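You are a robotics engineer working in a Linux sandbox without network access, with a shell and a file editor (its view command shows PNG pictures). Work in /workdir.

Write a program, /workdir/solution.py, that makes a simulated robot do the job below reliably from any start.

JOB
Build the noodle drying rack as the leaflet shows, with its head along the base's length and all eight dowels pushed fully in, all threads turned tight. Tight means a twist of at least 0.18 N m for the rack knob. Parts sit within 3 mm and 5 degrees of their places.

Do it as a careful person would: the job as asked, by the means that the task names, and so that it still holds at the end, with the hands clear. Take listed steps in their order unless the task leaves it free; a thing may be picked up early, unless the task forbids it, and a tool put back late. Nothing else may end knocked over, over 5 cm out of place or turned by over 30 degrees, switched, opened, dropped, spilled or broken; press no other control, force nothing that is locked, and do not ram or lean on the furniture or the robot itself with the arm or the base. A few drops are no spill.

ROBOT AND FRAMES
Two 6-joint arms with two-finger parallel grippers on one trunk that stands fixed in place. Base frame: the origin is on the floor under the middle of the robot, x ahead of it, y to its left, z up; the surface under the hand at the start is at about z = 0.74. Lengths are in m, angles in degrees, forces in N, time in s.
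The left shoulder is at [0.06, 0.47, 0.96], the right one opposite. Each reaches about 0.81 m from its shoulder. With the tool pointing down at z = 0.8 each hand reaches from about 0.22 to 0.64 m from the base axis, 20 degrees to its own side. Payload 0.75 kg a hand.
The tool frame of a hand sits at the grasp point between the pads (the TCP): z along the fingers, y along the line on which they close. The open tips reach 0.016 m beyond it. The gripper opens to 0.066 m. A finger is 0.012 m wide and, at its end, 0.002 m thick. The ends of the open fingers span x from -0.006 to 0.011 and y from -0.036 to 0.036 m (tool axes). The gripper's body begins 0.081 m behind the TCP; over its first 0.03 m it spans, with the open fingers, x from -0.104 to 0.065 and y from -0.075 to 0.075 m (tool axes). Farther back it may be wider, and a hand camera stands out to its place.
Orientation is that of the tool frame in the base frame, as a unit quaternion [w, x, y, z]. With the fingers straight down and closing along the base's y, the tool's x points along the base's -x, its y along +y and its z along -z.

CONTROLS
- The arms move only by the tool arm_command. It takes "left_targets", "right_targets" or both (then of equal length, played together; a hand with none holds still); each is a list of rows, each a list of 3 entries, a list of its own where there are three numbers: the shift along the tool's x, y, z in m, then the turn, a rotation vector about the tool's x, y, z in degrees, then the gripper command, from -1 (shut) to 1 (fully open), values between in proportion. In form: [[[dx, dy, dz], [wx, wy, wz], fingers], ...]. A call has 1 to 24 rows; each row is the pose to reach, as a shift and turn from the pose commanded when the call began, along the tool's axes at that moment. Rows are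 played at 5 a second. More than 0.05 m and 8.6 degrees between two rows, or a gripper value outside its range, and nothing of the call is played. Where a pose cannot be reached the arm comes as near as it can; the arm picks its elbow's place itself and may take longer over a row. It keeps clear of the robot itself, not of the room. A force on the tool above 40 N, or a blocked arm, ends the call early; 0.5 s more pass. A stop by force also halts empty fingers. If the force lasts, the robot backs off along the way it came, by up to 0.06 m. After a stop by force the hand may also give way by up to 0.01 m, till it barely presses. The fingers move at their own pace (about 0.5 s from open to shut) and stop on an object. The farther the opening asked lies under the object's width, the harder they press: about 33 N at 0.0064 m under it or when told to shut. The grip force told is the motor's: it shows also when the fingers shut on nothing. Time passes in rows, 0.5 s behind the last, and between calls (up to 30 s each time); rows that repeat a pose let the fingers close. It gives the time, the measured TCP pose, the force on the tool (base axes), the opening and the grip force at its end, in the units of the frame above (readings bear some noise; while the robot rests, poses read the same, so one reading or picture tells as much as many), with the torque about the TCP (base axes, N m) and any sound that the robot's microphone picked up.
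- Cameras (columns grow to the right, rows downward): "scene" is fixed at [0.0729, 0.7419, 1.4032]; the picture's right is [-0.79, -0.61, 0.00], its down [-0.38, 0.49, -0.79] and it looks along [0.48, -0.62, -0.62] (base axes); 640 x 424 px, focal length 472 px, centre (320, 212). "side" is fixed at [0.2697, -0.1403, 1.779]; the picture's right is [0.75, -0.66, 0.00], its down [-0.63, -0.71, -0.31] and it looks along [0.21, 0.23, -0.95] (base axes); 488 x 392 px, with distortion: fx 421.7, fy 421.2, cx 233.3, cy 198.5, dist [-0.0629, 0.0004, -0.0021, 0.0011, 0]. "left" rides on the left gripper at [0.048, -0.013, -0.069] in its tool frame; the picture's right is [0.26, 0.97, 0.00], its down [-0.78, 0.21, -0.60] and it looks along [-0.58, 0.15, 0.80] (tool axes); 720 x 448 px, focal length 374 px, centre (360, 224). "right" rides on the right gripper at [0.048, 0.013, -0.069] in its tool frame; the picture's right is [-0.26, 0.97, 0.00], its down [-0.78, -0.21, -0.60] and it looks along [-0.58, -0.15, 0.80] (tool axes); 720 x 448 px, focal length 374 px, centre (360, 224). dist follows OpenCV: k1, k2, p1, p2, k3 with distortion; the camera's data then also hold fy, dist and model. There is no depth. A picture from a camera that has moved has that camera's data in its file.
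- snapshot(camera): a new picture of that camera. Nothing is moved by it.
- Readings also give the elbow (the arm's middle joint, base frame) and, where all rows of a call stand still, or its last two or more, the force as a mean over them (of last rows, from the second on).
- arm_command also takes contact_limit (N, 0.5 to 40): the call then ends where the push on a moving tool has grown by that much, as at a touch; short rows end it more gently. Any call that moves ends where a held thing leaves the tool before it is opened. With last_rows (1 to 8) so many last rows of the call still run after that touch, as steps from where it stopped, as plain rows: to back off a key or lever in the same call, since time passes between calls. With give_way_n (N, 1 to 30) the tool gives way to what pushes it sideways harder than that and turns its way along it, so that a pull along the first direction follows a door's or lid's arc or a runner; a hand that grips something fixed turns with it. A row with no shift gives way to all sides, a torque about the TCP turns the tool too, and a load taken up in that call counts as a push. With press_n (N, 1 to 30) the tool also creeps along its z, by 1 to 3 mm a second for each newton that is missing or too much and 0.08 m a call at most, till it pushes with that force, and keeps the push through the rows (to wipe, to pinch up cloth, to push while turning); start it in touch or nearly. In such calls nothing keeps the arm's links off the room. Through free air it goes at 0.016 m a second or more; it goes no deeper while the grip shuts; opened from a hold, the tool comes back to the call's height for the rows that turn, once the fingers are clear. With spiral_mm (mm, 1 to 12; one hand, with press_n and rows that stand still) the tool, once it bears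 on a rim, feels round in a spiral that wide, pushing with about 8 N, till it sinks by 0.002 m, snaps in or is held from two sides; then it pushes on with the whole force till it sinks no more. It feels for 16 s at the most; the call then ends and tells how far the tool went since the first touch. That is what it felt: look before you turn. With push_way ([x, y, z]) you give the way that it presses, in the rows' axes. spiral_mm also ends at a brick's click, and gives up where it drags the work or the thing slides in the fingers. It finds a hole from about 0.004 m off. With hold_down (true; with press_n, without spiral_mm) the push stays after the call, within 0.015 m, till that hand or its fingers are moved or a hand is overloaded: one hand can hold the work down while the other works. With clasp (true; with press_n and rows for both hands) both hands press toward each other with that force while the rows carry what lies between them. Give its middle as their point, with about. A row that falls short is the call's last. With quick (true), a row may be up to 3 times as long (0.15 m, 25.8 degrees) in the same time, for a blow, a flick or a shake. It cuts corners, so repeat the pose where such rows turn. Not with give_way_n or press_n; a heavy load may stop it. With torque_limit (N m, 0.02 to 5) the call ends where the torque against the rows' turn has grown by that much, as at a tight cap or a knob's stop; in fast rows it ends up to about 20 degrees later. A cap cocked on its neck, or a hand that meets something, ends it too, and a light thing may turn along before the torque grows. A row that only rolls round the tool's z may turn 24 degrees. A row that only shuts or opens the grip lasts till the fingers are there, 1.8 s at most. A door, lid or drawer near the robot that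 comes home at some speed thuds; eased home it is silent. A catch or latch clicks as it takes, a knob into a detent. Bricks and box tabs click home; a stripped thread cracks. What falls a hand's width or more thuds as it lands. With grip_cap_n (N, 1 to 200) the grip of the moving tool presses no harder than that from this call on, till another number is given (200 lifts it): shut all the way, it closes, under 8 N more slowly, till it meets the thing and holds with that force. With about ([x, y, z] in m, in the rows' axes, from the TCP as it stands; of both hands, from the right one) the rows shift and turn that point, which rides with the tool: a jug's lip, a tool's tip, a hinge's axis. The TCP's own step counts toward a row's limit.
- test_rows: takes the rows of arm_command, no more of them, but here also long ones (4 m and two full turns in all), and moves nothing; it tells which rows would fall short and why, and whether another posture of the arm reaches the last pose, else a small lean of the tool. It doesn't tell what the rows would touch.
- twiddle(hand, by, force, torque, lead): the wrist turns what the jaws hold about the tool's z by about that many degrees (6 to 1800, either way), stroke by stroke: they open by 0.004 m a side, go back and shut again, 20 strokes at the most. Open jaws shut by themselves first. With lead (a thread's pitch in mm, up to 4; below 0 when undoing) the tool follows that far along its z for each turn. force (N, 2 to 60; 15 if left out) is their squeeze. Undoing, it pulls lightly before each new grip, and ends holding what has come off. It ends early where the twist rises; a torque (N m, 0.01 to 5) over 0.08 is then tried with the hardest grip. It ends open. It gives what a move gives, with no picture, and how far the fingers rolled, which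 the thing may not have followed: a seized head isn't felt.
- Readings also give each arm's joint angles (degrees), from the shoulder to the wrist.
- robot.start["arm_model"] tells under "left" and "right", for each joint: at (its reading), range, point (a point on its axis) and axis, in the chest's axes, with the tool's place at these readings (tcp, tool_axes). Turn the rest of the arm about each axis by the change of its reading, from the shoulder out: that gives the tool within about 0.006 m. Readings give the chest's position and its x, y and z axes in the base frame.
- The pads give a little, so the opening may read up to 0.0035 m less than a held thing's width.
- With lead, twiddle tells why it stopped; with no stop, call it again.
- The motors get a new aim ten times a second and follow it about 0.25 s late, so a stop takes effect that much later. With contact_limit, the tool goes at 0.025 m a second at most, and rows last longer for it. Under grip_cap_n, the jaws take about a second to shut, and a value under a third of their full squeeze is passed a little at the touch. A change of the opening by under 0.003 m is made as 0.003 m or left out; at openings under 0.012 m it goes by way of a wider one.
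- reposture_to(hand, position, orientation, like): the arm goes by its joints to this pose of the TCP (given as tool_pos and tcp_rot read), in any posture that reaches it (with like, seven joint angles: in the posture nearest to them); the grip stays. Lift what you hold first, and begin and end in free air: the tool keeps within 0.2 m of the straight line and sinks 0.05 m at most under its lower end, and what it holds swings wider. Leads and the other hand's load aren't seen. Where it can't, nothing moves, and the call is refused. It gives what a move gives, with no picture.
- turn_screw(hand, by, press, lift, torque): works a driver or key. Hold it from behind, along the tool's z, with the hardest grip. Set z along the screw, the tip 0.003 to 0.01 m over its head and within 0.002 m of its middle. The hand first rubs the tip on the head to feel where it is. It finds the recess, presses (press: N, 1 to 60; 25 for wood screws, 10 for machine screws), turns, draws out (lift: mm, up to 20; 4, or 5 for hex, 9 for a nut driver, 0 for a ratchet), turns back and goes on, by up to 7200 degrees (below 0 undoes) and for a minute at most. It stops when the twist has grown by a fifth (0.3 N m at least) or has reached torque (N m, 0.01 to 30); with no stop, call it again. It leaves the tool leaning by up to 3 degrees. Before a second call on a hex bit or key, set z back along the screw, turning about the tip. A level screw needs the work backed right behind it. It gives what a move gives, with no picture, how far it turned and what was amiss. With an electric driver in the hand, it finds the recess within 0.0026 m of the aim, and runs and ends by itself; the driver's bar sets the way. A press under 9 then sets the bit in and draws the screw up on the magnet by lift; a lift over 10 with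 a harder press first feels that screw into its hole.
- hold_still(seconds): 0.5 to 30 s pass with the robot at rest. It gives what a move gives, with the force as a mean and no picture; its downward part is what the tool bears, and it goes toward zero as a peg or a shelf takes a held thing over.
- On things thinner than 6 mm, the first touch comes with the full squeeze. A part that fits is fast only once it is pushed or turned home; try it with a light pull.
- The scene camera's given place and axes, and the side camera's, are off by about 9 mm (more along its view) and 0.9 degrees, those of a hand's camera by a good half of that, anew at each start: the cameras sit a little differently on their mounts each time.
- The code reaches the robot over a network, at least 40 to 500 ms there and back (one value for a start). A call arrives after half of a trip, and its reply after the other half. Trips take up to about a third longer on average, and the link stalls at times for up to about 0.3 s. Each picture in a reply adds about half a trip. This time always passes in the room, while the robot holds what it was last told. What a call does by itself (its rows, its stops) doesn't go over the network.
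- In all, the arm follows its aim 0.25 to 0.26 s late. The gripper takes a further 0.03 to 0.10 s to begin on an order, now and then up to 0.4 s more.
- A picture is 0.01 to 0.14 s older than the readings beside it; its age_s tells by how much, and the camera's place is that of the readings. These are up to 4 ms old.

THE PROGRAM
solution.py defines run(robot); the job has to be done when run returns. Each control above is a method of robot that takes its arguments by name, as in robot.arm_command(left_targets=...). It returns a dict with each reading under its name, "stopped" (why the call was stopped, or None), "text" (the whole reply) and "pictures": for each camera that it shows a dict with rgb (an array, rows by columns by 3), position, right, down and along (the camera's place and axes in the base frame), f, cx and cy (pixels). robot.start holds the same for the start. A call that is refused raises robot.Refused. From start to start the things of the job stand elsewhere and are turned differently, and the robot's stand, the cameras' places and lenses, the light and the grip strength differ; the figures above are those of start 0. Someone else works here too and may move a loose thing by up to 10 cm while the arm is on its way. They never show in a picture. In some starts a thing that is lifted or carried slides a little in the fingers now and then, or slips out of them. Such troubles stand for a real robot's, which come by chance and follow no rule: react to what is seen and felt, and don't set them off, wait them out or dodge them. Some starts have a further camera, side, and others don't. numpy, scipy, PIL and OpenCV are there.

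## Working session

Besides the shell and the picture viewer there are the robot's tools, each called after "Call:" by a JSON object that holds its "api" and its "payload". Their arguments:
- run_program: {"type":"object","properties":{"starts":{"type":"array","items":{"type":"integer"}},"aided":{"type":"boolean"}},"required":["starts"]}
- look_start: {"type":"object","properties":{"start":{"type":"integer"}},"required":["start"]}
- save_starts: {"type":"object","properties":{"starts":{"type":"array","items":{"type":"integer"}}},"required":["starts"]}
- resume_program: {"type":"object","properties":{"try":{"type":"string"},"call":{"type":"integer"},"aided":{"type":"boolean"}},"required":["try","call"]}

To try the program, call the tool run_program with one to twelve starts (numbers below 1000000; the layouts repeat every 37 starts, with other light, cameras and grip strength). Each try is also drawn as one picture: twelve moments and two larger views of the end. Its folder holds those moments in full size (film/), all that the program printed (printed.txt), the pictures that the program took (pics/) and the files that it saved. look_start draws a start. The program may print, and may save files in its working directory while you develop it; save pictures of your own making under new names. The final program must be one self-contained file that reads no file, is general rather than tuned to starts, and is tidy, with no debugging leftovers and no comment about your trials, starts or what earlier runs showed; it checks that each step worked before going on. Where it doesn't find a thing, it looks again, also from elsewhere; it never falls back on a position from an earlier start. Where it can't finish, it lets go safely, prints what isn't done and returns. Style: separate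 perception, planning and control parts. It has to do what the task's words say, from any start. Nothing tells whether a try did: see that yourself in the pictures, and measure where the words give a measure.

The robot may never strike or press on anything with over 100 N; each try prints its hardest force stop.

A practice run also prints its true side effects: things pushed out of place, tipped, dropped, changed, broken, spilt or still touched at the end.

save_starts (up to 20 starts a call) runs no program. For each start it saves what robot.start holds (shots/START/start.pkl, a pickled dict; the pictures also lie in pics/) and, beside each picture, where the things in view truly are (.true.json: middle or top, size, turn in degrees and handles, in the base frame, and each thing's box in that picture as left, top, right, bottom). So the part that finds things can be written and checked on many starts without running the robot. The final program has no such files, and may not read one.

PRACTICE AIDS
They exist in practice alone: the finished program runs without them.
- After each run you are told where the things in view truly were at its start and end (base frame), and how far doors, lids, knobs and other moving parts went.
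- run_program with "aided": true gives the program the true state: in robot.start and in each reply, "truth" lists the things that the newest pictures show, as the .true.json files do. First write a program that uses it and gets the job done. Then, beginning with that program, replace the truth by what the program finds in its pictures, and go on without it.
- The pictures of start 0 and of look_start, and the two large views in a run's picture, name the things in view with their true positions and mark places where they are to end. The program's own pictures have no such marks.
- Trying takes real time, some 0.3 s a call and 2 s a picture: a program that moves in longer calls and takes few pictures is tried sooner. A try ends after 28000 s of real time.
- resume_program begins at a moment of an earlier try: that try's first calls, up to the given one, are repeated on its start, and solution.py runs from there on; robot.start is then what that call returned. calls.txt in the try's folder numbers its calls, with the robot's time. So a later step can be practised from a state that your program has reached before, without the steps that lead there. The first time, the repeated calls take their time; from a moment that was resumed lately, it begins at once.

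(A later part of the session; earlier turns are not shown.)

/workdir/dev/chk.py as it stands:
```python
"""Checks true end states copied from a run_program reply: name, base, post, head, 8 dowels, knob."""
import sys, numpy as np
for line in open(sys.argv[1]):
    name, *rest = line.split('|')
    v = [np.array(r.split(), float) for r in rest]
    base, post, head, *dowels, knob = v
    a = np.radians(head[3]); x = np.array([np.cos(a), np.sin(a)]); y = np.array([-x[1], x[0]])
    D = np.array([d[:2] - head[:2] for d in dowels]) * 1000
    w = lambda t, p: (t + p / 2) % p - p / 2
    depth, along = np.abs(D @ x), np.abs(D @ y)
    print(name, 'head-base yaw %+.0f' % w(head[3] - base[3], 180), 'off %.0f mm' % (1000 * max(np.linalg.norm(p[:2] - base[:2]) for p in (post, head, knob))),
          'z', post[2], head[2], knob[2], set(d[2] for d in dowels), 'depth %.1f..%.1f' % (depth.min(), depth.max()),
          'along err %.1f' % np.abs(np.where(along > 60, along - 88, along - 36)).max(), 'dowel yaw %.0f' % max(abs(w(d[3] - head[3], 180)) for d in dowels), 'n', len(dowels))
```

Call:
{"api": "run_program", "payload": {"starts": [111,112,113,114,115,116,117,118,119,120,121,122]}}

```text
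start 111: the program ran to its end; ended at 1738 s after 699 calls; force stops 0; side effects: none; picture: runs/054_start111/film.png
truly, at the start (base frame, m): rack base middle [0.478, 0.086, 0.757], turned -163.0 degrees; rack post middle [0.399, 0.37, 0.755], turned 90.0 degrees; rack head middle [0.366, -0.191, 0.755], turned 4.0 degrees; dowel middle [0.456, 0.342, 0.764], turned -88.0 degrees; dowel middle [0.494, 0.343, 0.764], turned -88.0 degrees; dowel middle [0.532, 0.345, 0.764], turned -88.0 degrees; dowel middle [0.57, 0.346, 0.764], turned -88.0 degrees; dowel middle [0.56, -0.248, 0.764], turned -60.0 degrees; dowel middle [0.594, -0.228, 0.764], turned -60.0 degrees; dowel middle [0.627, -0.209, 0.764], turned -60.0 degrees; dowel middle [0.66, -0.19, 0.764], turned -60.0 degrees; rack knob middle [0.314, 0.091, 0.753], turned 6.0 degrees; dowel rest middle [0.512, 0.344, 0.751], turned -88.0 degrees; leaflet middle [0.77, 0.232, 0.873], turned -84.0 degrees
truly, at the end (base frame, m): rack base middle [0.382, -0.077, 0.757], turned -95.0 degrees; rack post middle [0.382, -0.077, 0.865], turned -5.0 degrees; rack head middle [0.382, -0.076, 0.955], turned -95.0 degrees; dowel middle [0.478, -0.002, 0.953], turned -96.0 degrees; dowel middle [0.424, 0.003, 0.953], turned -94.0 degrees; dowel middle [0.303, 0.014, 0.953], turned -96.0 degrees; dowel middle [0.354, 0.009, 0.953], turned -96.0 degrees; dowel middle [0.288, -0.152, 0.953], turned 86.0 degrees; dowel middle [0.461, -0.167, 0.953], turned -96.0 degrees; dowel middle [0.411, -0.163, 0.953], turned 85.0 degrees; dowel middle [0.339, -0.156, 0.953], turned 85.0 degrees; rack knob middle [0.382, -0.077, 0.983], turned 176.0 degrees; dowel rest middle [0.513, 0.344, 0.751],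 turned -88.0 degrees
The rack is built.

start 112: the program ran to its end; ended at 1432 s after 657 calls; force stops 0; side effects: none; picture: runs/054_start112/film.png
truly, at the start (base frame, m): rack base middle [0.552, 0.032, 0.757], turned 145.0 degrees; rack post middle [0.336, 0.145, 0.755], turned 95.0 degrees; rack head middle [0.381, -0.25, 0.755], turned 15.0 degrees; dowel middle [0.473, 0.305, 0.764], turned -86.0 degrees; dowel middle [0.511, 0.308, 0.764], turned -86.0 degrees; dowel middle [0.549, 0.31, 0.764], turned -86.0 degrees; dowel middle [0.587, 0.313, 0.764], turned -86.0 degrees; dowel middle [0.553, -0.255, 0.764], turned -103.0 degrees; dowel middle [0.592, -0.264, 0.764], turned -103.0 degrees; dowel middle [0.629, -0.272, 0.764], turned -103.0 degrees; dowel middle [0.666, -0.28, 0.764], turned -103.0 degrees; rack knob middle [0.335, -0.098, 0.753], turned 28.0 degrees; dowel rest middle [0.529, 0.309, 0.751], turned -86.0 degrees; dowel rest middle [0.61, -0.268, 0.751], turned -103.0 degrees
truly, at the end (base frame, m): rack base middle [0.39, -0.111, 0.757], turned 104.0 degrees; rack post middle [0.39, -0.111, 0.865], turned -76.0 degrees; rack head middle [0.39, -0.11, 0.955], turned -76.0 degrees; dowel middle [0.454, -0.009, 0.953], turned -75.0 degrees; dowel middle [0.334, -0.039, 0.953], turned -75.0 degrees; dowel middle [0.404, -0.021, 0.953], turned -76.0 degrees; dowel middle [0.285, -0.051, 0.953], turned -76.0 degrees; dowel middle [0.325, -0.213, 0.953], turned -76.0 degrees; dowel middle [0.446, -0.182, 0.953], turned -76.0 degrees; dowel middle [0.376, -0.2, 0.953], turned -76.0 degrees; dowel middle [0.496, -0.17, 0.953], turned -76.0 degrees; rack knob middle [0.39, -0.111, 0.983], turned -141.0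 degrees
The rack is built.

start 113: the program ran to its end; ended at 1448 s after 634 calls; force stops 0; side effects: none; picture: runs/054_start113/film.png
truly, at the start (base frame, m): rack base middle [0.461, -0.064, 0.757], turned 95.0 degrees; rack post middle [0.321, 0.312, 0.755], turned 72.0 degrees; rack head middle [0.332, -0.299, 0.755], turned 14.0 degrees; dowel middle [0.522, 0.271, 0.764], turned -97.0 degrees; dowel middle [0.56, 0.266, 0.764], turned -97.0 degrees; dowel middle [0.598, 0.261, 0.764], turned -97.0 degrees; dowel middle [0.636, 0.257, 0.764], turned -97.0 degrees; dowel middle [0.432, -0.281, 0.764], turned -100.0 degrees; dowel middle [0.471, -0.288, 0.764], turned -100.0 degrees; dowel middle [0.508, -0.294, 0.764], turned -100.0 degrees; dowel middle [0.546, -0.3, 0.764], turned -100.0 degrees; rack knob middle [0.356, 0.11, 0.753], turned 171.0 degrees; dowel rest middle [0.578, 0.264, 0.751], turned -97.0 degrees; dowel rest middle [0.489, -0.291, 0.751], turned -100.0 degrees
truly, at the end (base frame, m): rack base middle [0.351, -0.068, 0.757], turned 102.0 degrees; rack post middle [0.351, -0.068, 0.865], turned -78.0 degrees; rack head middle [0.351, -0.068, 0.955], turned -79.0 degrees; dowel middle [0.251, -0.002, 0.953], turned -81.0 degrees; dowel middle [0.3, 0.007, 0.953], turned -79.0 degrees; dowel middle [0.373, 0.021, 0.953], turned -81.0 degrees; dowel middle [0.424, 0.031, 0.953], turned -81.0 degrees; dowel middle [0.453, -0.133, 0.953], turned -79.0 degrees; dowel middle [0.281, -0.166, 0.953], turned -79.0 degrees; dowel middle [0.333, -0.156, 0.953], turned -78.0 degrees; dowel middle [0.403, -0.143, 0.953], turned -79.0 degrees; rack knob middle [0.351, -0.068, 0.983], turned 154.0 degrees
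dowel 4 into the left side: the dowel seems to have been moved
The rack is built.

start 114: the program ran to its end; ended at 1443 s after 699 calls; force stops 0; side effects: none; picture: runs/054_start114/film.png
truly, at the start (base frame, m): rack base middle [0.496, 0.042, 0.757], turned -52.0 degrees; rack post middle [0.438, 0.381, 0.755], turned 97.0 degrees; rack head middle [0.351, -0.231, 0.755], turned -172.0 degrees; dowel middle [0.511, 0.36, 0.764], turned -84.0 degrees; dowel middle [0.549, 0.364, 0.764], turned -84.0 degrees; dowel middle [0.586, 0.369, 0.764], turned -84.0 degrees; dowel middle [0.624, 0.373, 0.764], turned -84.0 degrees; dowel middle [0.497, -0.244, 0.764], turned -118.0 degrees; dowel middle [0.532, -0.263, 0.764], turned -118.0 degrees; dowel middle [0.565, -0.281, 0.764], turned -118.0 degrees; dowel middle [0.599, -0.299, 0.764], turned -118.0 degrees; rack knob middle [0.275, -0.024, 0.753], turned -73.0 degrees; dowel rest middle [0.567, 0.367, 0.751], turned -84.0 degrees; dowel rest middle [0.548, -0.271, 0.751], turned -118.0 degrees
truly, at the end (base frame, m): rack base middle [0.361, -0.083, 0.757], turned -68.0 degrees; rack post middle [0.361, -0.082, 0.865], turned -68.0 degrees; rack head middle [0.361, -0.082, 0.955], turned 112.0 degrees; dowel middle [0.25, -0.038, 0.953], turned -69.0 degrees; dowel middle [0.362, 0.007, 0.953], turned -66.0 degrees; dowel middle [0.412, 0.028, 0.953], turned -68.0 degrees; dowel middle [0.297, -0.019, 0.953], turned -69.0 degrees; dowel middle [0.36, -0.173, 0.953], turned -68.0 degrees; dowel middle [0.312, -0.192, 0.953], turned -67.0 degrees; dowel middle [0.426, -0.146, 0.953], turned -68.0 degrees; dowel middle [0.474, -0.127, 0.953], turned -68.0 degrees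; rack knob middle [0.361, -0.082, 0.983], turned 31.0 degrees
The rack is built.

start 115: the program ran to its end; ended at 1378 s after 670 calls; force stops 0; side effects: none; picture: runs/054_start115/film.png
truly, at the start (base frame, m): rack base middle [0.52, 0.002, 0.757], turned 33.0 degrees; rack post middle [0.343, 0.262, 0.755], turned 81.0 degrees; rack head middle [0.332, -0.271, 0.755], turned 4.0 degrees; dowel middle [0.452, 0.374, 0.764], turned -120.0 degrees; dowel middle [0.485, 0.355, 0.764], turned -120.0 degrees; dowel middle [0.517, 0.335, 0.764], turned -120.0 degrees; dowel middle [0.55, 0.316, 0.764], turned -120.0 degrees; dowel middle [0.432, -0.285, 0.764], turned -84.0 degrees; dowel middle [0.471, -0.281, 0.764], turned -84.0 degrees; dowel middle [0.509, -0.277, 0.764], turned -84.0 degrees; dowel middle [0.547, -0.272, 0.764], turned -84.0 degrees; rack knob middle [0.315, 0.002, 0.753], turned 169.0 degrees; dowel rest middle [0.5, 0.345, 0.751], turned -120.0 degrees; dowel rest middle [0.489, -0.279, 0.751], turned -84.0 degrees
truly, at the end (base frame, m): rack base middle [0.361, -0.035, 0.757], turned 74.0 degrees; rack post middle [0.361, -0.035, 0.865], turned -16.0 degrees; rack head middle [0.361, -0.035, 0.955], turned -107.0 degrees; dowel middle [0.472, 0.018, 0.953], turned 71.0 degrees; dowel middle [0.421, 0.034, 0.953], turned 73.0 degrees; dowel middle [0.35, 0.056, 0.953], turned 74.0 degrees; dowel middle [0.304, 0.071, 0.953], turned 71.0 degrees; dowel middle [0.252, -0.088, 0.953], turned -108.0 degrees; dowel middle [0.302, -0.103, 0.953], turned -108.0 degrees; dowel middle [0.371, -0.125, 0.953], turned -107.0 degrees; dowel middle [0.42, -0.14, 0.953], turned -108.0 degrees; rack knob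 middle [0.361, -0.035, 0.983], turned -35.0 degrees; dowel rest middle [0.501, 0.345, 0.751], turned -120.0 degrees
the post into the base: the post seems to have been moved
The rack is built.

start 116: the program ran to its end; ended at 1479 s after 670 calls; force stops 0; side effects: none; picture: runs/054_start116/film.png
truly, at the start (base frame, m): rack base middle [0.583, -0.05, 0.757], turned -18.0 degrees; rack post middle [0.355, 0.208, 0.755], turned 82.0 degrees; rack head middle [0.423, -0.197, 0.755], turned -3.0 degrees; dowel middle [0.497, 0.345, 0.764], turned -108.0 degrees; dowel middle [0.533, 0.334, 0.764], turned -108.0 degrees; dowel middle [0.569, 0.322, 0.764], turned -108.0 degrees; dowel middle [0.605, 0.31, 0.764], turned -108.0 degrees; dowel middle [0.517, -0.327, 0.764], turned -88.0 degrees; dowel middle [0.557, -0.326, 0.764], turned -88.0 degrees; dowel middle [0.595, -0.325, 0.764], turned -88.0 degrees; dowel middle [0.632, -0.324, 0.764], turned -88.0 degrees; rack knob middle [0.338, 0.003, 0.753], turned -22.0 degrees; dowel rest middle [0.55, 0.328, 0.751], turned -108.0 degrees; dowel rest middle [0.575, -0.325, 0.751], turned -88.0 degrees; leaflet middle [0.827, -0.103, 0.873], turned -88.0 degrees
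truly, at the end (base frame, m): rack base middle [0.397, -0.116, 0.757], turned -73.0 degrees; rack post middle [0.397, -0.116, 0.865], turned -73.0 degrees; rack head middle [0.397, -0.116, 0.955], turned -74.0 degrees; dowel middle [0.457, -0.011, 0.953], turned 107.0 degrees; dowel middle [0.289, -0.061, 0.953], turned 106.0 degrees; dowel middle [0.407, -0.026, 0.953], turned 107.0 degrees; dowel middle [0.339, -0.046, 0.953], turned 106.0 degrees; dowel middle [0.337, -0.22, 0.953], turned -73.0 degrees; dowel middle [0.456, -0.185, 0.953], turned -73.0 degrees; dowel middle [0.387, -0.205, 0.953], turned -73.0 degrees; dowel middle [0.504, -0.171, 0.953], turned -75.0 degrees; rack knob middle [0.397, -0.116, 0.983], turned -90.0 degrees
the post into the base: the post seems to have been moved
the base within reach: a move was stopped: stopped in row 3 (right hand): the held thing left the tool; the commanded pose is now the measured one
The rack is built.

start 117: the program ran to its end; ended at 1260 s after 635 calls; force stops 0; side effects: none; picture: runs/054_start117/film.png
truly, at the start (base frame, m): rack base middle [0.474, -0.013, 0.757], turned 58.0 degrees; rack post middle [0.295, 0.234, 0.755], turned 83.0 degrees; rack head middle [0.329, -0.265, 0.755], turned 0.0 degrees; dowel middle [0.441, 0.269, 0.764], turned -60.0 degrees; dowel middle [0.474, 0.288, 0.764], turned -60.0 degrees; dowel middle [0.507, 0.307, 0.764], turned -60.0 degrees; dowel middle [0.54, 0.327, 0.764], turned -60.0 degrees; dowel middle [0.474, -0.262, 0.764], turned -88.0 degrees; dowel middle [0.514, -0.261, 0.764], turned -88.0 degrees; dowel middle [0.552, -0.259, 0.764], turned -88.0 degrees; dowel middle [0.59, -0.258, 0.764], turned -88.0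 degrees; rack knob middle [0.426, 0.155, 0.753], turned 132.0 degrees; dowel rest middle [0.49, 0.297, 0.751], turned -60.0 degrees; dowel rest middle [0.532, -0.26, 0.751], turned -88.0 degrees
truly, at the end (base frame, m): rack base middle [0.35, -0.038, 0.757], turned 83.0 degrees; rack post middle [0.35, -0.038, 0.865], turned -6.0 degrees; rack head middle [0.35, -0.038, 0.955], turned -96.0 degrees; dowel middle [0.445, 0.036, 0.953], turned -95.0 degrees; dowel middle [0.393, 0.041, 0.953], turned -95.0 degrees; dowel middle [0.322, 0.049, 0.953], turned -95.0 degrees; dowel middle [0.272, 0.054, 0.953], turned -97.0 degrees; dowel middle [0.253, -0.111, 0.953], turned -96.0 degrees; dowel middle [0.378, -0.125, 0.953], turned -95.0 degrees; dowel middle [0.428, -0.13, 0.953], turned -97.0 degrees; dowel middle [0.305, -0.117, 0.953], turned -96.0 degrees; rack knob middle [0.35, -0.038, 0.983], turned 95.0 degrees
The rack is built.

start 118: the program ran to its end; ended at 1442 s after 671 calls; force stops 0; side effects: none; picture: runs/054_start118/film.png
truly, at the start (base frame, m): rack base middle [0.455, 0.048, 0.757], turned -5.0 degrees; rack post middle [0.397, 0.346, 0.755], turned 73.0 degrees; rack head middle [0.344, -0.224, 0.755], turned 171.0 degrees; dowel middle [0.508, 0.251, 0.764], turned -62.0 degrees; dowel middle [0.541, 0.269, 0.764], turned -62.0 degrees; dowel middle [0.575, 0.287, 0.764], turned -62.0 degrees; dowel middle [0.609, 0.305, 0.764], turned -62.0 degrees; dowel middle [0.51, -0.252, 0.764], turned -105.0 degrees; dowel middle [0.548, -0.262, 0.764], turned -105.0 degrees; dowel middle [0.585, -0.271, 0.764], turned -105.0 degrees; dowel middle [0.622, -0.281, 0.764], turned -105.0 degrees; rack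 knob middle [0.629, 0.087, 0.753], turned -134.0 degrees; dowel rest middle [0.557, 0.278, 0.751], turned -62.0 degrees; dowel rest middle [0.566, -0.266, 0.751], turned -105.0 degrees
truly, at the end (base frame, m): rack base middle [0.382, -0.091, 0.757], turned -63.0 degrees; rack post middle [0.383, -0.091, 0.865], turned -153.0 degrees; rack head middle [0.383, -0.091, 0.955], turned 117.0 degrees; dowel middle [0.267, -0.056, 0.953], turned -63.0 degrees; dowel middle [0.422, 0.023, 0.953], turned -62.0 degrees; dowel middle [0.376, -0.001, 0.953], turned -62.0 degrees; dowel middle [0.311, -0.034, 0.953], turned -62.0 degrees; dowel middle [0.342, -0.205, 0.953], turned -63.0 degrees; dowel middle [0.39, -0.18, 0.953], turned -62.0 degrees; dowel middle [0.453, -0.148, 0.953], turned -62.0 degrees; dowel middle [0.499, -0.125, 0.953], turned -63.0 degrees; rack knob middle [0.383, -0.091, 0.983], turned 168.0 degrees
the base within reach: a move was stopped: stopped in row 8 (right hand): the held thing left the tool; the commanded pose is now the measured one
dowel 3 into the right side: the dowel did not go into its hole
The rack is built.

start 119: the program ran to its end; ended at 1143 s after 545 calls; force stops 0; side effects: none; picture: runs/054_start119/film.png
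truly, at the start (base frame, m): rack base middle [0.504, -0.038, 0.757], turned 50.0 degrees; rack post middle [0.294, 0.274, 0.755], turned 103.0 degrees; rack head middle [0.352, -0.376, 0.755], turned -14.0 degrees; dowel middle [0.579, 0.291, 0.764], turned -106.0 degrees; dowel middle [0.616, 0.281, 0.764], turned -106.0 degrees; dowel middle [0.652, 0.27, 0.764], turned -106.0 degrees; dowel middle [0.689, 0.26, 0.764], turned -106.0 degrees; dowel middle [0.475, -0.309, 0.764], turned -105.0 degrees; dowel middle [0.513, -0.32, 0.764], turned -105.0 degrees; dowel middle [0.55, -0.33, 0.764], turned -105.0 degrees; dowel middle [0.586, -0.34, 0.764], turned -105.0 degrees; rack knob middle [0.326, -0.202, 0.753], turned 63.0 degrees; dowel rest middle [0.53, -0.325, 0.751], turned -105.0 degrees; leaflet middle [0.753, -0.079, 0.873], turned -88.0 degrees
truly, at the end (base frame, m): rack base middle [0.35, -0.052, 0.757], turned 84.0 degrees; rack post middle [0.35, -0.052, 0.865], turned -6.0 degrees; rack head middle [0.35, -0.052, 0.955], turned -96.0 degrees; dowel middle [0.579, 0.291, 0.764], turned -106.0 degrees; dowel middle [0.324, 0.122, 0.746], turned 0.0 degrees; dowel middle [0.652, 0.27, 0.764], turned -106.0 degrees; dowel middle [0.689, 0.26, 0.764], turned -106.0 degrees; dowel middle [0.254, -0.124, 0.953], turned -96.0 degrees; dowel middle [0.306, -0.13, 0.953], turned -96.0 degrees; dowel middle [0.377, -0.138, 0.953], turned -96.0 degrees; dowel middle [0.428, -0.144, 0.953], turned -97.0 degrees; rack knob middle [0.35, -0.052, 0.983], turned 55.0 degrees
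dowel 1 into the left side: the right hand does not see the head
dowel 1 into the left side: the dowel did not go into its hole
dowel 1 into the left side: the right hand does not see the head
dowel 1 into the left side: the dowel did not go into its hole
dowel 1 into the left side: the dowel did not go into its hole
dowel 1 into the left side: the right hand does not see the head
dowel 1 into the left side: the right hand does not see the head
Not done: dowel 1 into the left side and all that follows it.

start 120: the program ran to its end; ended at 1568 s after 690 calls; force stops 0; side effects: none; picture: runs/054_start120/film.png
truly, at the start (base frame, m): rack base middle [0.474, 0.025, 0.757], turned -102.0 degrees; rack post middle [0.369, 0.362, 0.755], turned 86.0 degrees; rack head middle [0.386, -0.288, 0.755], turned 0.0 degrees; dowel middle [0.453, 0.338, 0.764], turned -104.0 degrees; dowel middle [0.49, 0.329, 0.764], turned -104.0 degrees; dowel middle [0.527, 0.32, 0.764], turned -104.0 degrees; dowel middle [0.564, 0.311, 0.764], turned -104.0 degrees; dowel middle [0.484, -0.219, 0.764], turned -100.0 degrees; dowel middle [0.524, -0.226, 0.764], turned -100.0 degrees; dowel middle [0.561, -0.233, 0.764], turned -100.0 degrees; dowel middle [0.598, -0.24, 0.764], turned -100.0 degrees; rack knob middle [0.624, 0.168, 0.753], turned 130.0 degrees; dowel rest middle [0.508, 0.325, 0.751], turned -104.0 degrees; dowel rest middle [0.541, -0.23, 0.751], turned -100.0 degrees
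truly, at the end (base frame, m): rack base middle [0.378, -0.054, 0.757], turned -86.0 degrees; rack post middle [0.379, -0.054, 0.865], turned 5.0 degrees; rack head middle [0.379, -0.054, 0.955], turned -86.0 degrees; dowel middle [0.462, 0.036, 0.953], turned -87.0 degrees; dowel middle [0.406, 0.031, 0.953], turned -84.0 degrees; dowel middle [0.285, 0.023, 0.953], turned -86.0 degrees; dowel middle [0.338, 0.026, 0.953], turned -87.0 degrees; dowel middle [0.349, -0.139, 0.953], turned -86.0 degrees; dowel middle [0.423, -0.134, 0.953], turned -84.0 degrees; dowel middle [0.471, -0.131, 0.953], turned -87.0 degrees; dowel middle [0.298, -0.143, 0.953], turned -85.0 degrees; rack knob middle [0.379, -0.054, 0.983], turned 49.0 degrees
The rack is built.

start 121: the program ran to its end; ended at 1641 s after 755 calls; force stops 0; side effects: none; picture: runs/054_start121/film.png
truly, at the start (base frame, m): rack base middle [0.56, -0.041, 0.757], turned 16.0 degrees; rack post middle [0.424, 0.233, 0.755], turned 91.0 degrees; rack head middle [0.398, -0.329, 0.755], turned 1.0 degrees; dowel middle [0.495, 0.213, 0.764], turned -89.0 degrees; dowel middle [0.533, 0.214, 0.764], turned -89.0 degrees; dowel middle [0.571, 0.215, 0.764], turned -89.0 degrees; dowel middle [0.609, 0.216, 0.764], turned -89.0 degrees; dowel middle [0.486, -0.436, 0.764], turned -76.0 degrees; dowel middle [0.525, -0.426, 0.764], turned -76.0 degrees; dowel middle [0.562, -0.416, 0.764], turned -76.0 degrees; dowel middle [0.598, -0.407, 0.764], turned -76.0 degrees; rack knob middle [0.486, -0.263, 0.753], turned -158.0 degrees; dowel rest middle [0.551, 0.215, 0.751], turned -89.0 degrees; dowel rest middle [0.542, -0.421, 0.751], turned -76.0 degrees
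truly, at the end (base frame, m): rack base middle [0.363, -0.062, 0.757], turned 83.0 degrees; rack post middle [0.364, -0.062, 0.865], turned -7.0 degrees; rack head middle [0.364, -0.062, 0.955], turned -98.0 degrees; dowel middle [0.288, 0.033, 0.953], turned -98.0 degrees; dowel middle [0.337, 0.026, 0.953], turned -96.0 degrees; dowel middle [0.409, 0.016, 0.953], turned -97.0 degrees; dowel middle [0.461, 0.009, 0.953], turned -97.0 degrees; dowel middle [0.265, -0.132, 0.953], turned 82.0 degrees; dowel middle [0.319, -0.14, 0.953], turned 84.0 degrees; dowel middle [0.39, -0.149, 0.953], turned 84.0 degrees; dowel middle [0.439, -0.156, 0.953], turned 82.0 degrees; rack knob middle [0.364, -0.062, 0.983], turned 75.0 degrees; dowel rest middle [0.542, -0.422, 0.751], turned -76.0 degrees
the base within reach: a move was stopped: stopped in row 11 (right hand): the held thing left the tool; the commanded pose is now the measured one
the base within reach: a move was stopped: stopped in row 9 (right hand): the held thing left the tool; the commanded pose is now the measured one
dowel 1 into the left side: the dowel did not go into its hole
dowel 4 into the left side: the dowel did not go into its hole
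The rack is built.

start 122: the program ran to its end; ended at 1562 s after 729 calls; force stops 0; side effects: none; picture: runs/054_start122/film.png
truly, at the start (base frame, m): rack base middle [0.561, 0.003, 0.757], turned -174.0 degrees; rack post middle [0.349, 0.211, 0.755], turned 76.0 degrees; rack head middle [0.386, -0.194, 0.755], turned 156.0 degrees; dowel middle [0.452, 0.252, 0.764], turned -103.0 degrees; dowel middle [0.489, 0.244, 0.764], turned -103.0 degrees; dowel middle [0.526, 0.235, 0.764], turned -103.0 degrees; dowel middle [0.563, 0.227, 0.764], turned -103.0 degrees; dowel middle [0.494, -0.313, 0.764], turned -95.0 degrees; dowel middle [0.534, -0.317, 0.764], turned -95.0 degrees; dowel middle [0.572, -0.32, 0.764], turned -95.0 degrees; dowel middle [0.609, -0.324, 0.764], turned -95.0 degrees; rack knob middle [0.317, -0.044, 0.753], turned -123.0 degrees; dowel rest middle [0.506, 0.24, 0.751], turned -103.0 degrees; dowel rest middle [0.552, -0.318, 0.751], turned -95.0 degrees
truly, at the end (base frame, m): rack base middle [0.406, -0.116, 0.757], turned 114.0 degrees; rack post middle [0.406, -0.116, 0.865], turned -155.0 degrees; rack head middle [0.406, -0.116, 0.955], turned 114.0 degrees; dowel middle [0.451, -0.005, 0.953], turned -65.0 degrees; dowel middle [0.339, -0.055, 0.953], turned -66.0 degrees; dowel middle [0.404, -0.026, 0.953], turned -65.0 degrees; dowel middle [0.292, -0.077, 0.953], turned -66.0 degrees; dowel middle [0.359, -0.229, 0.953], turned -66.0 degrees; dowel middle [0.407, -0.207, 0.953], turned -66.0 degrees; dowel middle [0.473, -0.177, 0.953], turned -66.0 degrees; dowel middle [0.52, -0.156, 0.953], turned -66.0 degrees; rack knob middle [0.406, -0.116, 0.983], turned 66.0 degrees
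dowel 1 into the left side: the dowel did not go into its hole
The rack is built.
```

```bash
cd /workdir/dev; cat > end054.txt <<'E'
111|.382 -.077 .757 -95|.382 -.077 .865 0|.382 -.076 .955 -95|.478 -.002 .953 -96|.424 .003 .953 -94|.303 .014 .953 -96|.354 .009 .953 -96|.288 -.152 .953 86|.461 -.167 .953 -96|.411 -.163 .953 85|.339 -.156 .953 85|.382 -.077 .983 0
112|.39 -.111 .757 104|.39 -.111 .865 0|.39 -.11 .955 -76|.454 -.009 .953 -75|.334 -.039 .953 -75|.404 -.021 .953 -76|.285 -.051 .953 -76|.325 -.213 .953 -76|.446 -.182 .953 -76|.376 -.2 .953 -76|.496 -.17 .953 -76|.39 -.111 .983 0
113|.351 -.068 .757 102|.351 -.068 .865 0|.351 -.068 .955 -79|.251 -.002 .953 -81|.3 .007 .953 -79|.373 .021 .953 -81|.424 .031 .953 -81|.453 -.133 .953 -79|.281 -.166 .953 -79|.333 -.156 .953 -78|.403 -.143 .953 -79|.351 -.068 .983 0
114|.361 -.083 .757 -68|.361 -.082 .865 0|.361 -.082 .955 112|.25 -.038 .953 -69|.362 .007 .953 -66|.412 .028 .953 -68|.297 -.019 .953 -69|.36 -.173 .953 -68|.312 -.192 .953 -67|.426 -.146 .953 -68|.474 -.127 .953 -68|.361 -.082 .983 0
115|.361 -.035 .757 74|.361 -.035 .865 0|.361 -.035 .955 -107|.472 .018 .953 71|.421 .034 .953 73|.35 .056 .953 74|.304 .071 .953 71|.252 -.088 .953 -108|.302 -.103 .953 -108|.371 -.125 .953 -107|.42 -.14 .953 -108|.361 -.035 .983 0
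116|.397 -.116 .757 -73|.397 -.116 .865 0|.397 -.116 .955 -74|.457 -.011 .953 107|.289 -.061 .953 106|.407 -.026 .953 107|.339 -.046 .953 106|.337 -.22 .953 -73|.456 -.185 .953 -73|.387 -.205 .953 -73|.504 -.171 .953 -75|.397 -.116 .983 0
117|.35 -.038 .757 83|.35 -.038 .865 0|.35 -.038 .955 -96|.445 .036 .953 -95|.393 .041 .953 -95|.322 .049 .953 -95|.272 .054 .953 -97|.253 -.111 .953 -96|.378 -.125 .953 -95|.428 -.13 .953 -97|.305 -.117 .953 -96|.35 -.038 .983 0
118|.382 -.091 .757 -63|.383 -.091 .865 0|.383 -.091 .955 117|.267 -.056 .953 -63|.422 .023 .953 -62|.376 -.001 .953 -62|.311 -.034 .953 -62|.342 -.205 .953 -63|.39 -.18 .953 -62|.453 -.148 .953 -62|.499 -.125 .953 -63|.383 -.091 .983 0
120|.378 -.054 .757 -86|.379 -.054 .865 0|.379 -.054 .955 -86|.462 .036 .953 -87|.406 .031 .953 -84|.285 .023 .953 -86|.338 .026 .953 -87|.349 -.139 .953 -86|.423 -.134 .953 -84|.471 -.131 .953 -87|.298 -.143 .953 -85|.379 -.054 .983 0
121|.363 -.062 .757 83|.364 -.062 .865 0|.364 -.062 .955 -98|.288 .033 .953 -98|.337 .026 .953 -96|.409 .016 .953 -97|.461 .009 .953 -97|.265 -.132 .953 82|.319 -.14 .953 84|.39 -.149 .953 84|.439 -.156 .953 82|.364 -.062 .983 0
122|.406 -.116 .757 114|.406 -.116 .865 0|.406 -.116 .955 114|.451 -.005 .953 -65|.339 -.055 .953 -66|.404 -.026 .953 -65|.292 -.077 .953 -66|.359 -.229 .953 -66|.407 -.207 .953 -66|.473 -.177 .953 -66|.52 -.156 .953 -66|.406 -.116 .983 0
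E
python chk.py end054.txt; ls ../runs/054_start119 ../runs/054_start119/pics | head -150 | tr '\n' ' '; cat ../runs/054_start119/printed.txt; ls src; wc -l src/*
```

```text
111 head-base yaw +0 off 1 mm z 0.865 0.955 0.983 {np.float64(0.953)} depth 82.1..84.1 along err 1.5 dowel yaw 1 n 8
112 head-base yaw +0 off 1 mm z 0.865 0.955 0.983 {np.float64(0.953)} depth 82.4..84.2 along err 1.5 dowel yaw 1 n 8
113 head-base yaw -1 off 0 mm z 0.865 0.955 0.983 {np.float64(0.953)} depth 82.8..83.9 along err 2.6 dowel yaw 2 n 8
114 head-base yaw +0 off 1 mm z 0.865 0.955 0.983 {np.float64(0.953)} depth 82.1..84.1 along err 1.7 dowel yaw 2 n 8
115 head-base yaw -1 off 0 mm z 0.865 0.955 0.983 {np.float64(0.953)} depth 82.3..84.7 along err 2.7 dowel yaw 2 n 8
116 head-base yaw -1 off 0 mm z 0.865 0.955 0.983 {np.float64(0.953)} depth 82.4..84.4 along err 1.9 dowel yaw 1 n 8
117 head-base yaw +1 off 0 mm z 0.865 0.955 0.983 {np.float64(0.953)} depth 82.7..83.6 along err 1.5 dowel yaw 1 n 8
118 head-base yaw +0 off 1 mm z 0.865 0.955 0.983 {np.float64(0.953)} depth 82.5..83.9 along err 2.3 dowel yaw 1 n 8
120 head-base yaw +0 off 1 mm z 0.865 0.955 0.983 {np.float64(0.953)} depth 82.7..84.0 along err 3.1 dowel yaw 2 n 8
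121 head-base yaw -1 off 1 mm z 0.865 0.955 0.983 {np.float64(0.953)} depth 82.5..83.8 along err 3.0 dowel yaw 2 n 8
122 head-base yaw +0 off 0 mm z 0.865 0.955 0.983 {np.float64(0.953)} depth 82.0..84.1 along err 1.7 dowel yaw 1 n 8
../runs/054_start119: calls.txt film film.png pics printed.txt solution.py  ../runs/054_start119/pics: 000_left.json 000_left.png 000_right.json 000_right.png 000_scene.json 000_scene.png 000_side.json 000_side.png 007_left.json 007_left.png 010_left.json 010_left.png 012_left.json 012_left.png 016_left.json 016_left.png 020_left.json 020_left.png 022_left.json 022_left.png 025_left.json 025_left.png 028_left.json 028_left.png 031_left.json 031_left.png 035_left.json 035_left.png 039_left.json 039_left.png 043_right.json 043_right.png 045_right.json 045_right.png 048_right.json 048_right.png 051_right.json 051_right.png 055_right.json 055_right.png 059_right.json 059_right.png 062_right.json 062_right.png 064_right.json 064_right.png 067_right.json 067_right.png 069_right.json 069_right.png 073_left.json 073_left.png 075_left.json 075_left.png 079_left.json 079_left.png 086_left.json 086_left.png 091_right.json 091_right.png 096_right.json 096_right.png 101_right.json 101_right.png 110_right.json 110_right.png 111_left.json 111_left.png 119_right.json 119_right.png 143_right.json 143_right.png 148_right.json 148_right.png 151_right.json 151_right.png 153_right.json 153_right.png 155_right.json 155_right.png 161_right.json 161_right.png 164_left.json 164_left.png 166_left.json 166_left.png 174_left.json 174_left.png 180_left.json 180_left.png 181_right.json 181_right.png 185_right.json 185_right.png 188_right.json 188_right.png 191_right.json 191_right.png 196_right.json 196_right.png 199_left.json 199_left.png 201_left.json 201_left.png 205_left.json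 205_left.png 212_left.json 212_left.png 213_right.json 213_right.png 217_right.json 217_right.png 297_left.json 297_left.png 298_right.json 298_right.png 302_right.json 302_right.png 326_right.json 326_right.png 330_right.json 330_right.png 332_right.json 332_right.png 336_right.json 336_right.png 338_left.json 338_left.png 340_left.json 340_left.png 362_right.json 362_right.png 364_right.json 364_right.png 367_right.json 367_right.png 369_right.json 369_right.png 373_right.json 373_right.png 376_left.json dowel 1 into the left side: the right hand does not see the head
dowel 1 into the left side: the dowel did not go into its hole
dowel 1 into the left side: the right hand does not see the head
dowel 1 into the left side: the dowel did not go into its hole
dowel 1 into the left side: the dowel did not go into its hole
dowel 1 into the left side: the right hand does not see the head
dowel 1 into the left side: the right hand does not see the head
Not done: dowel 1 into the left side and all that follows it.
a_geometry.py
b_models.py
c_vision.py
d_survey.py
e_planning.py
f_control.py
g_job.py
   149 src/a_geometry.py
   379 src/b_models.py
   277 src/c_vision.py
   249 src/d_survey.py
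   615 src/e_planning.py
   308 src/f_control.py
   514 src/g_job.py
  2491 total
```

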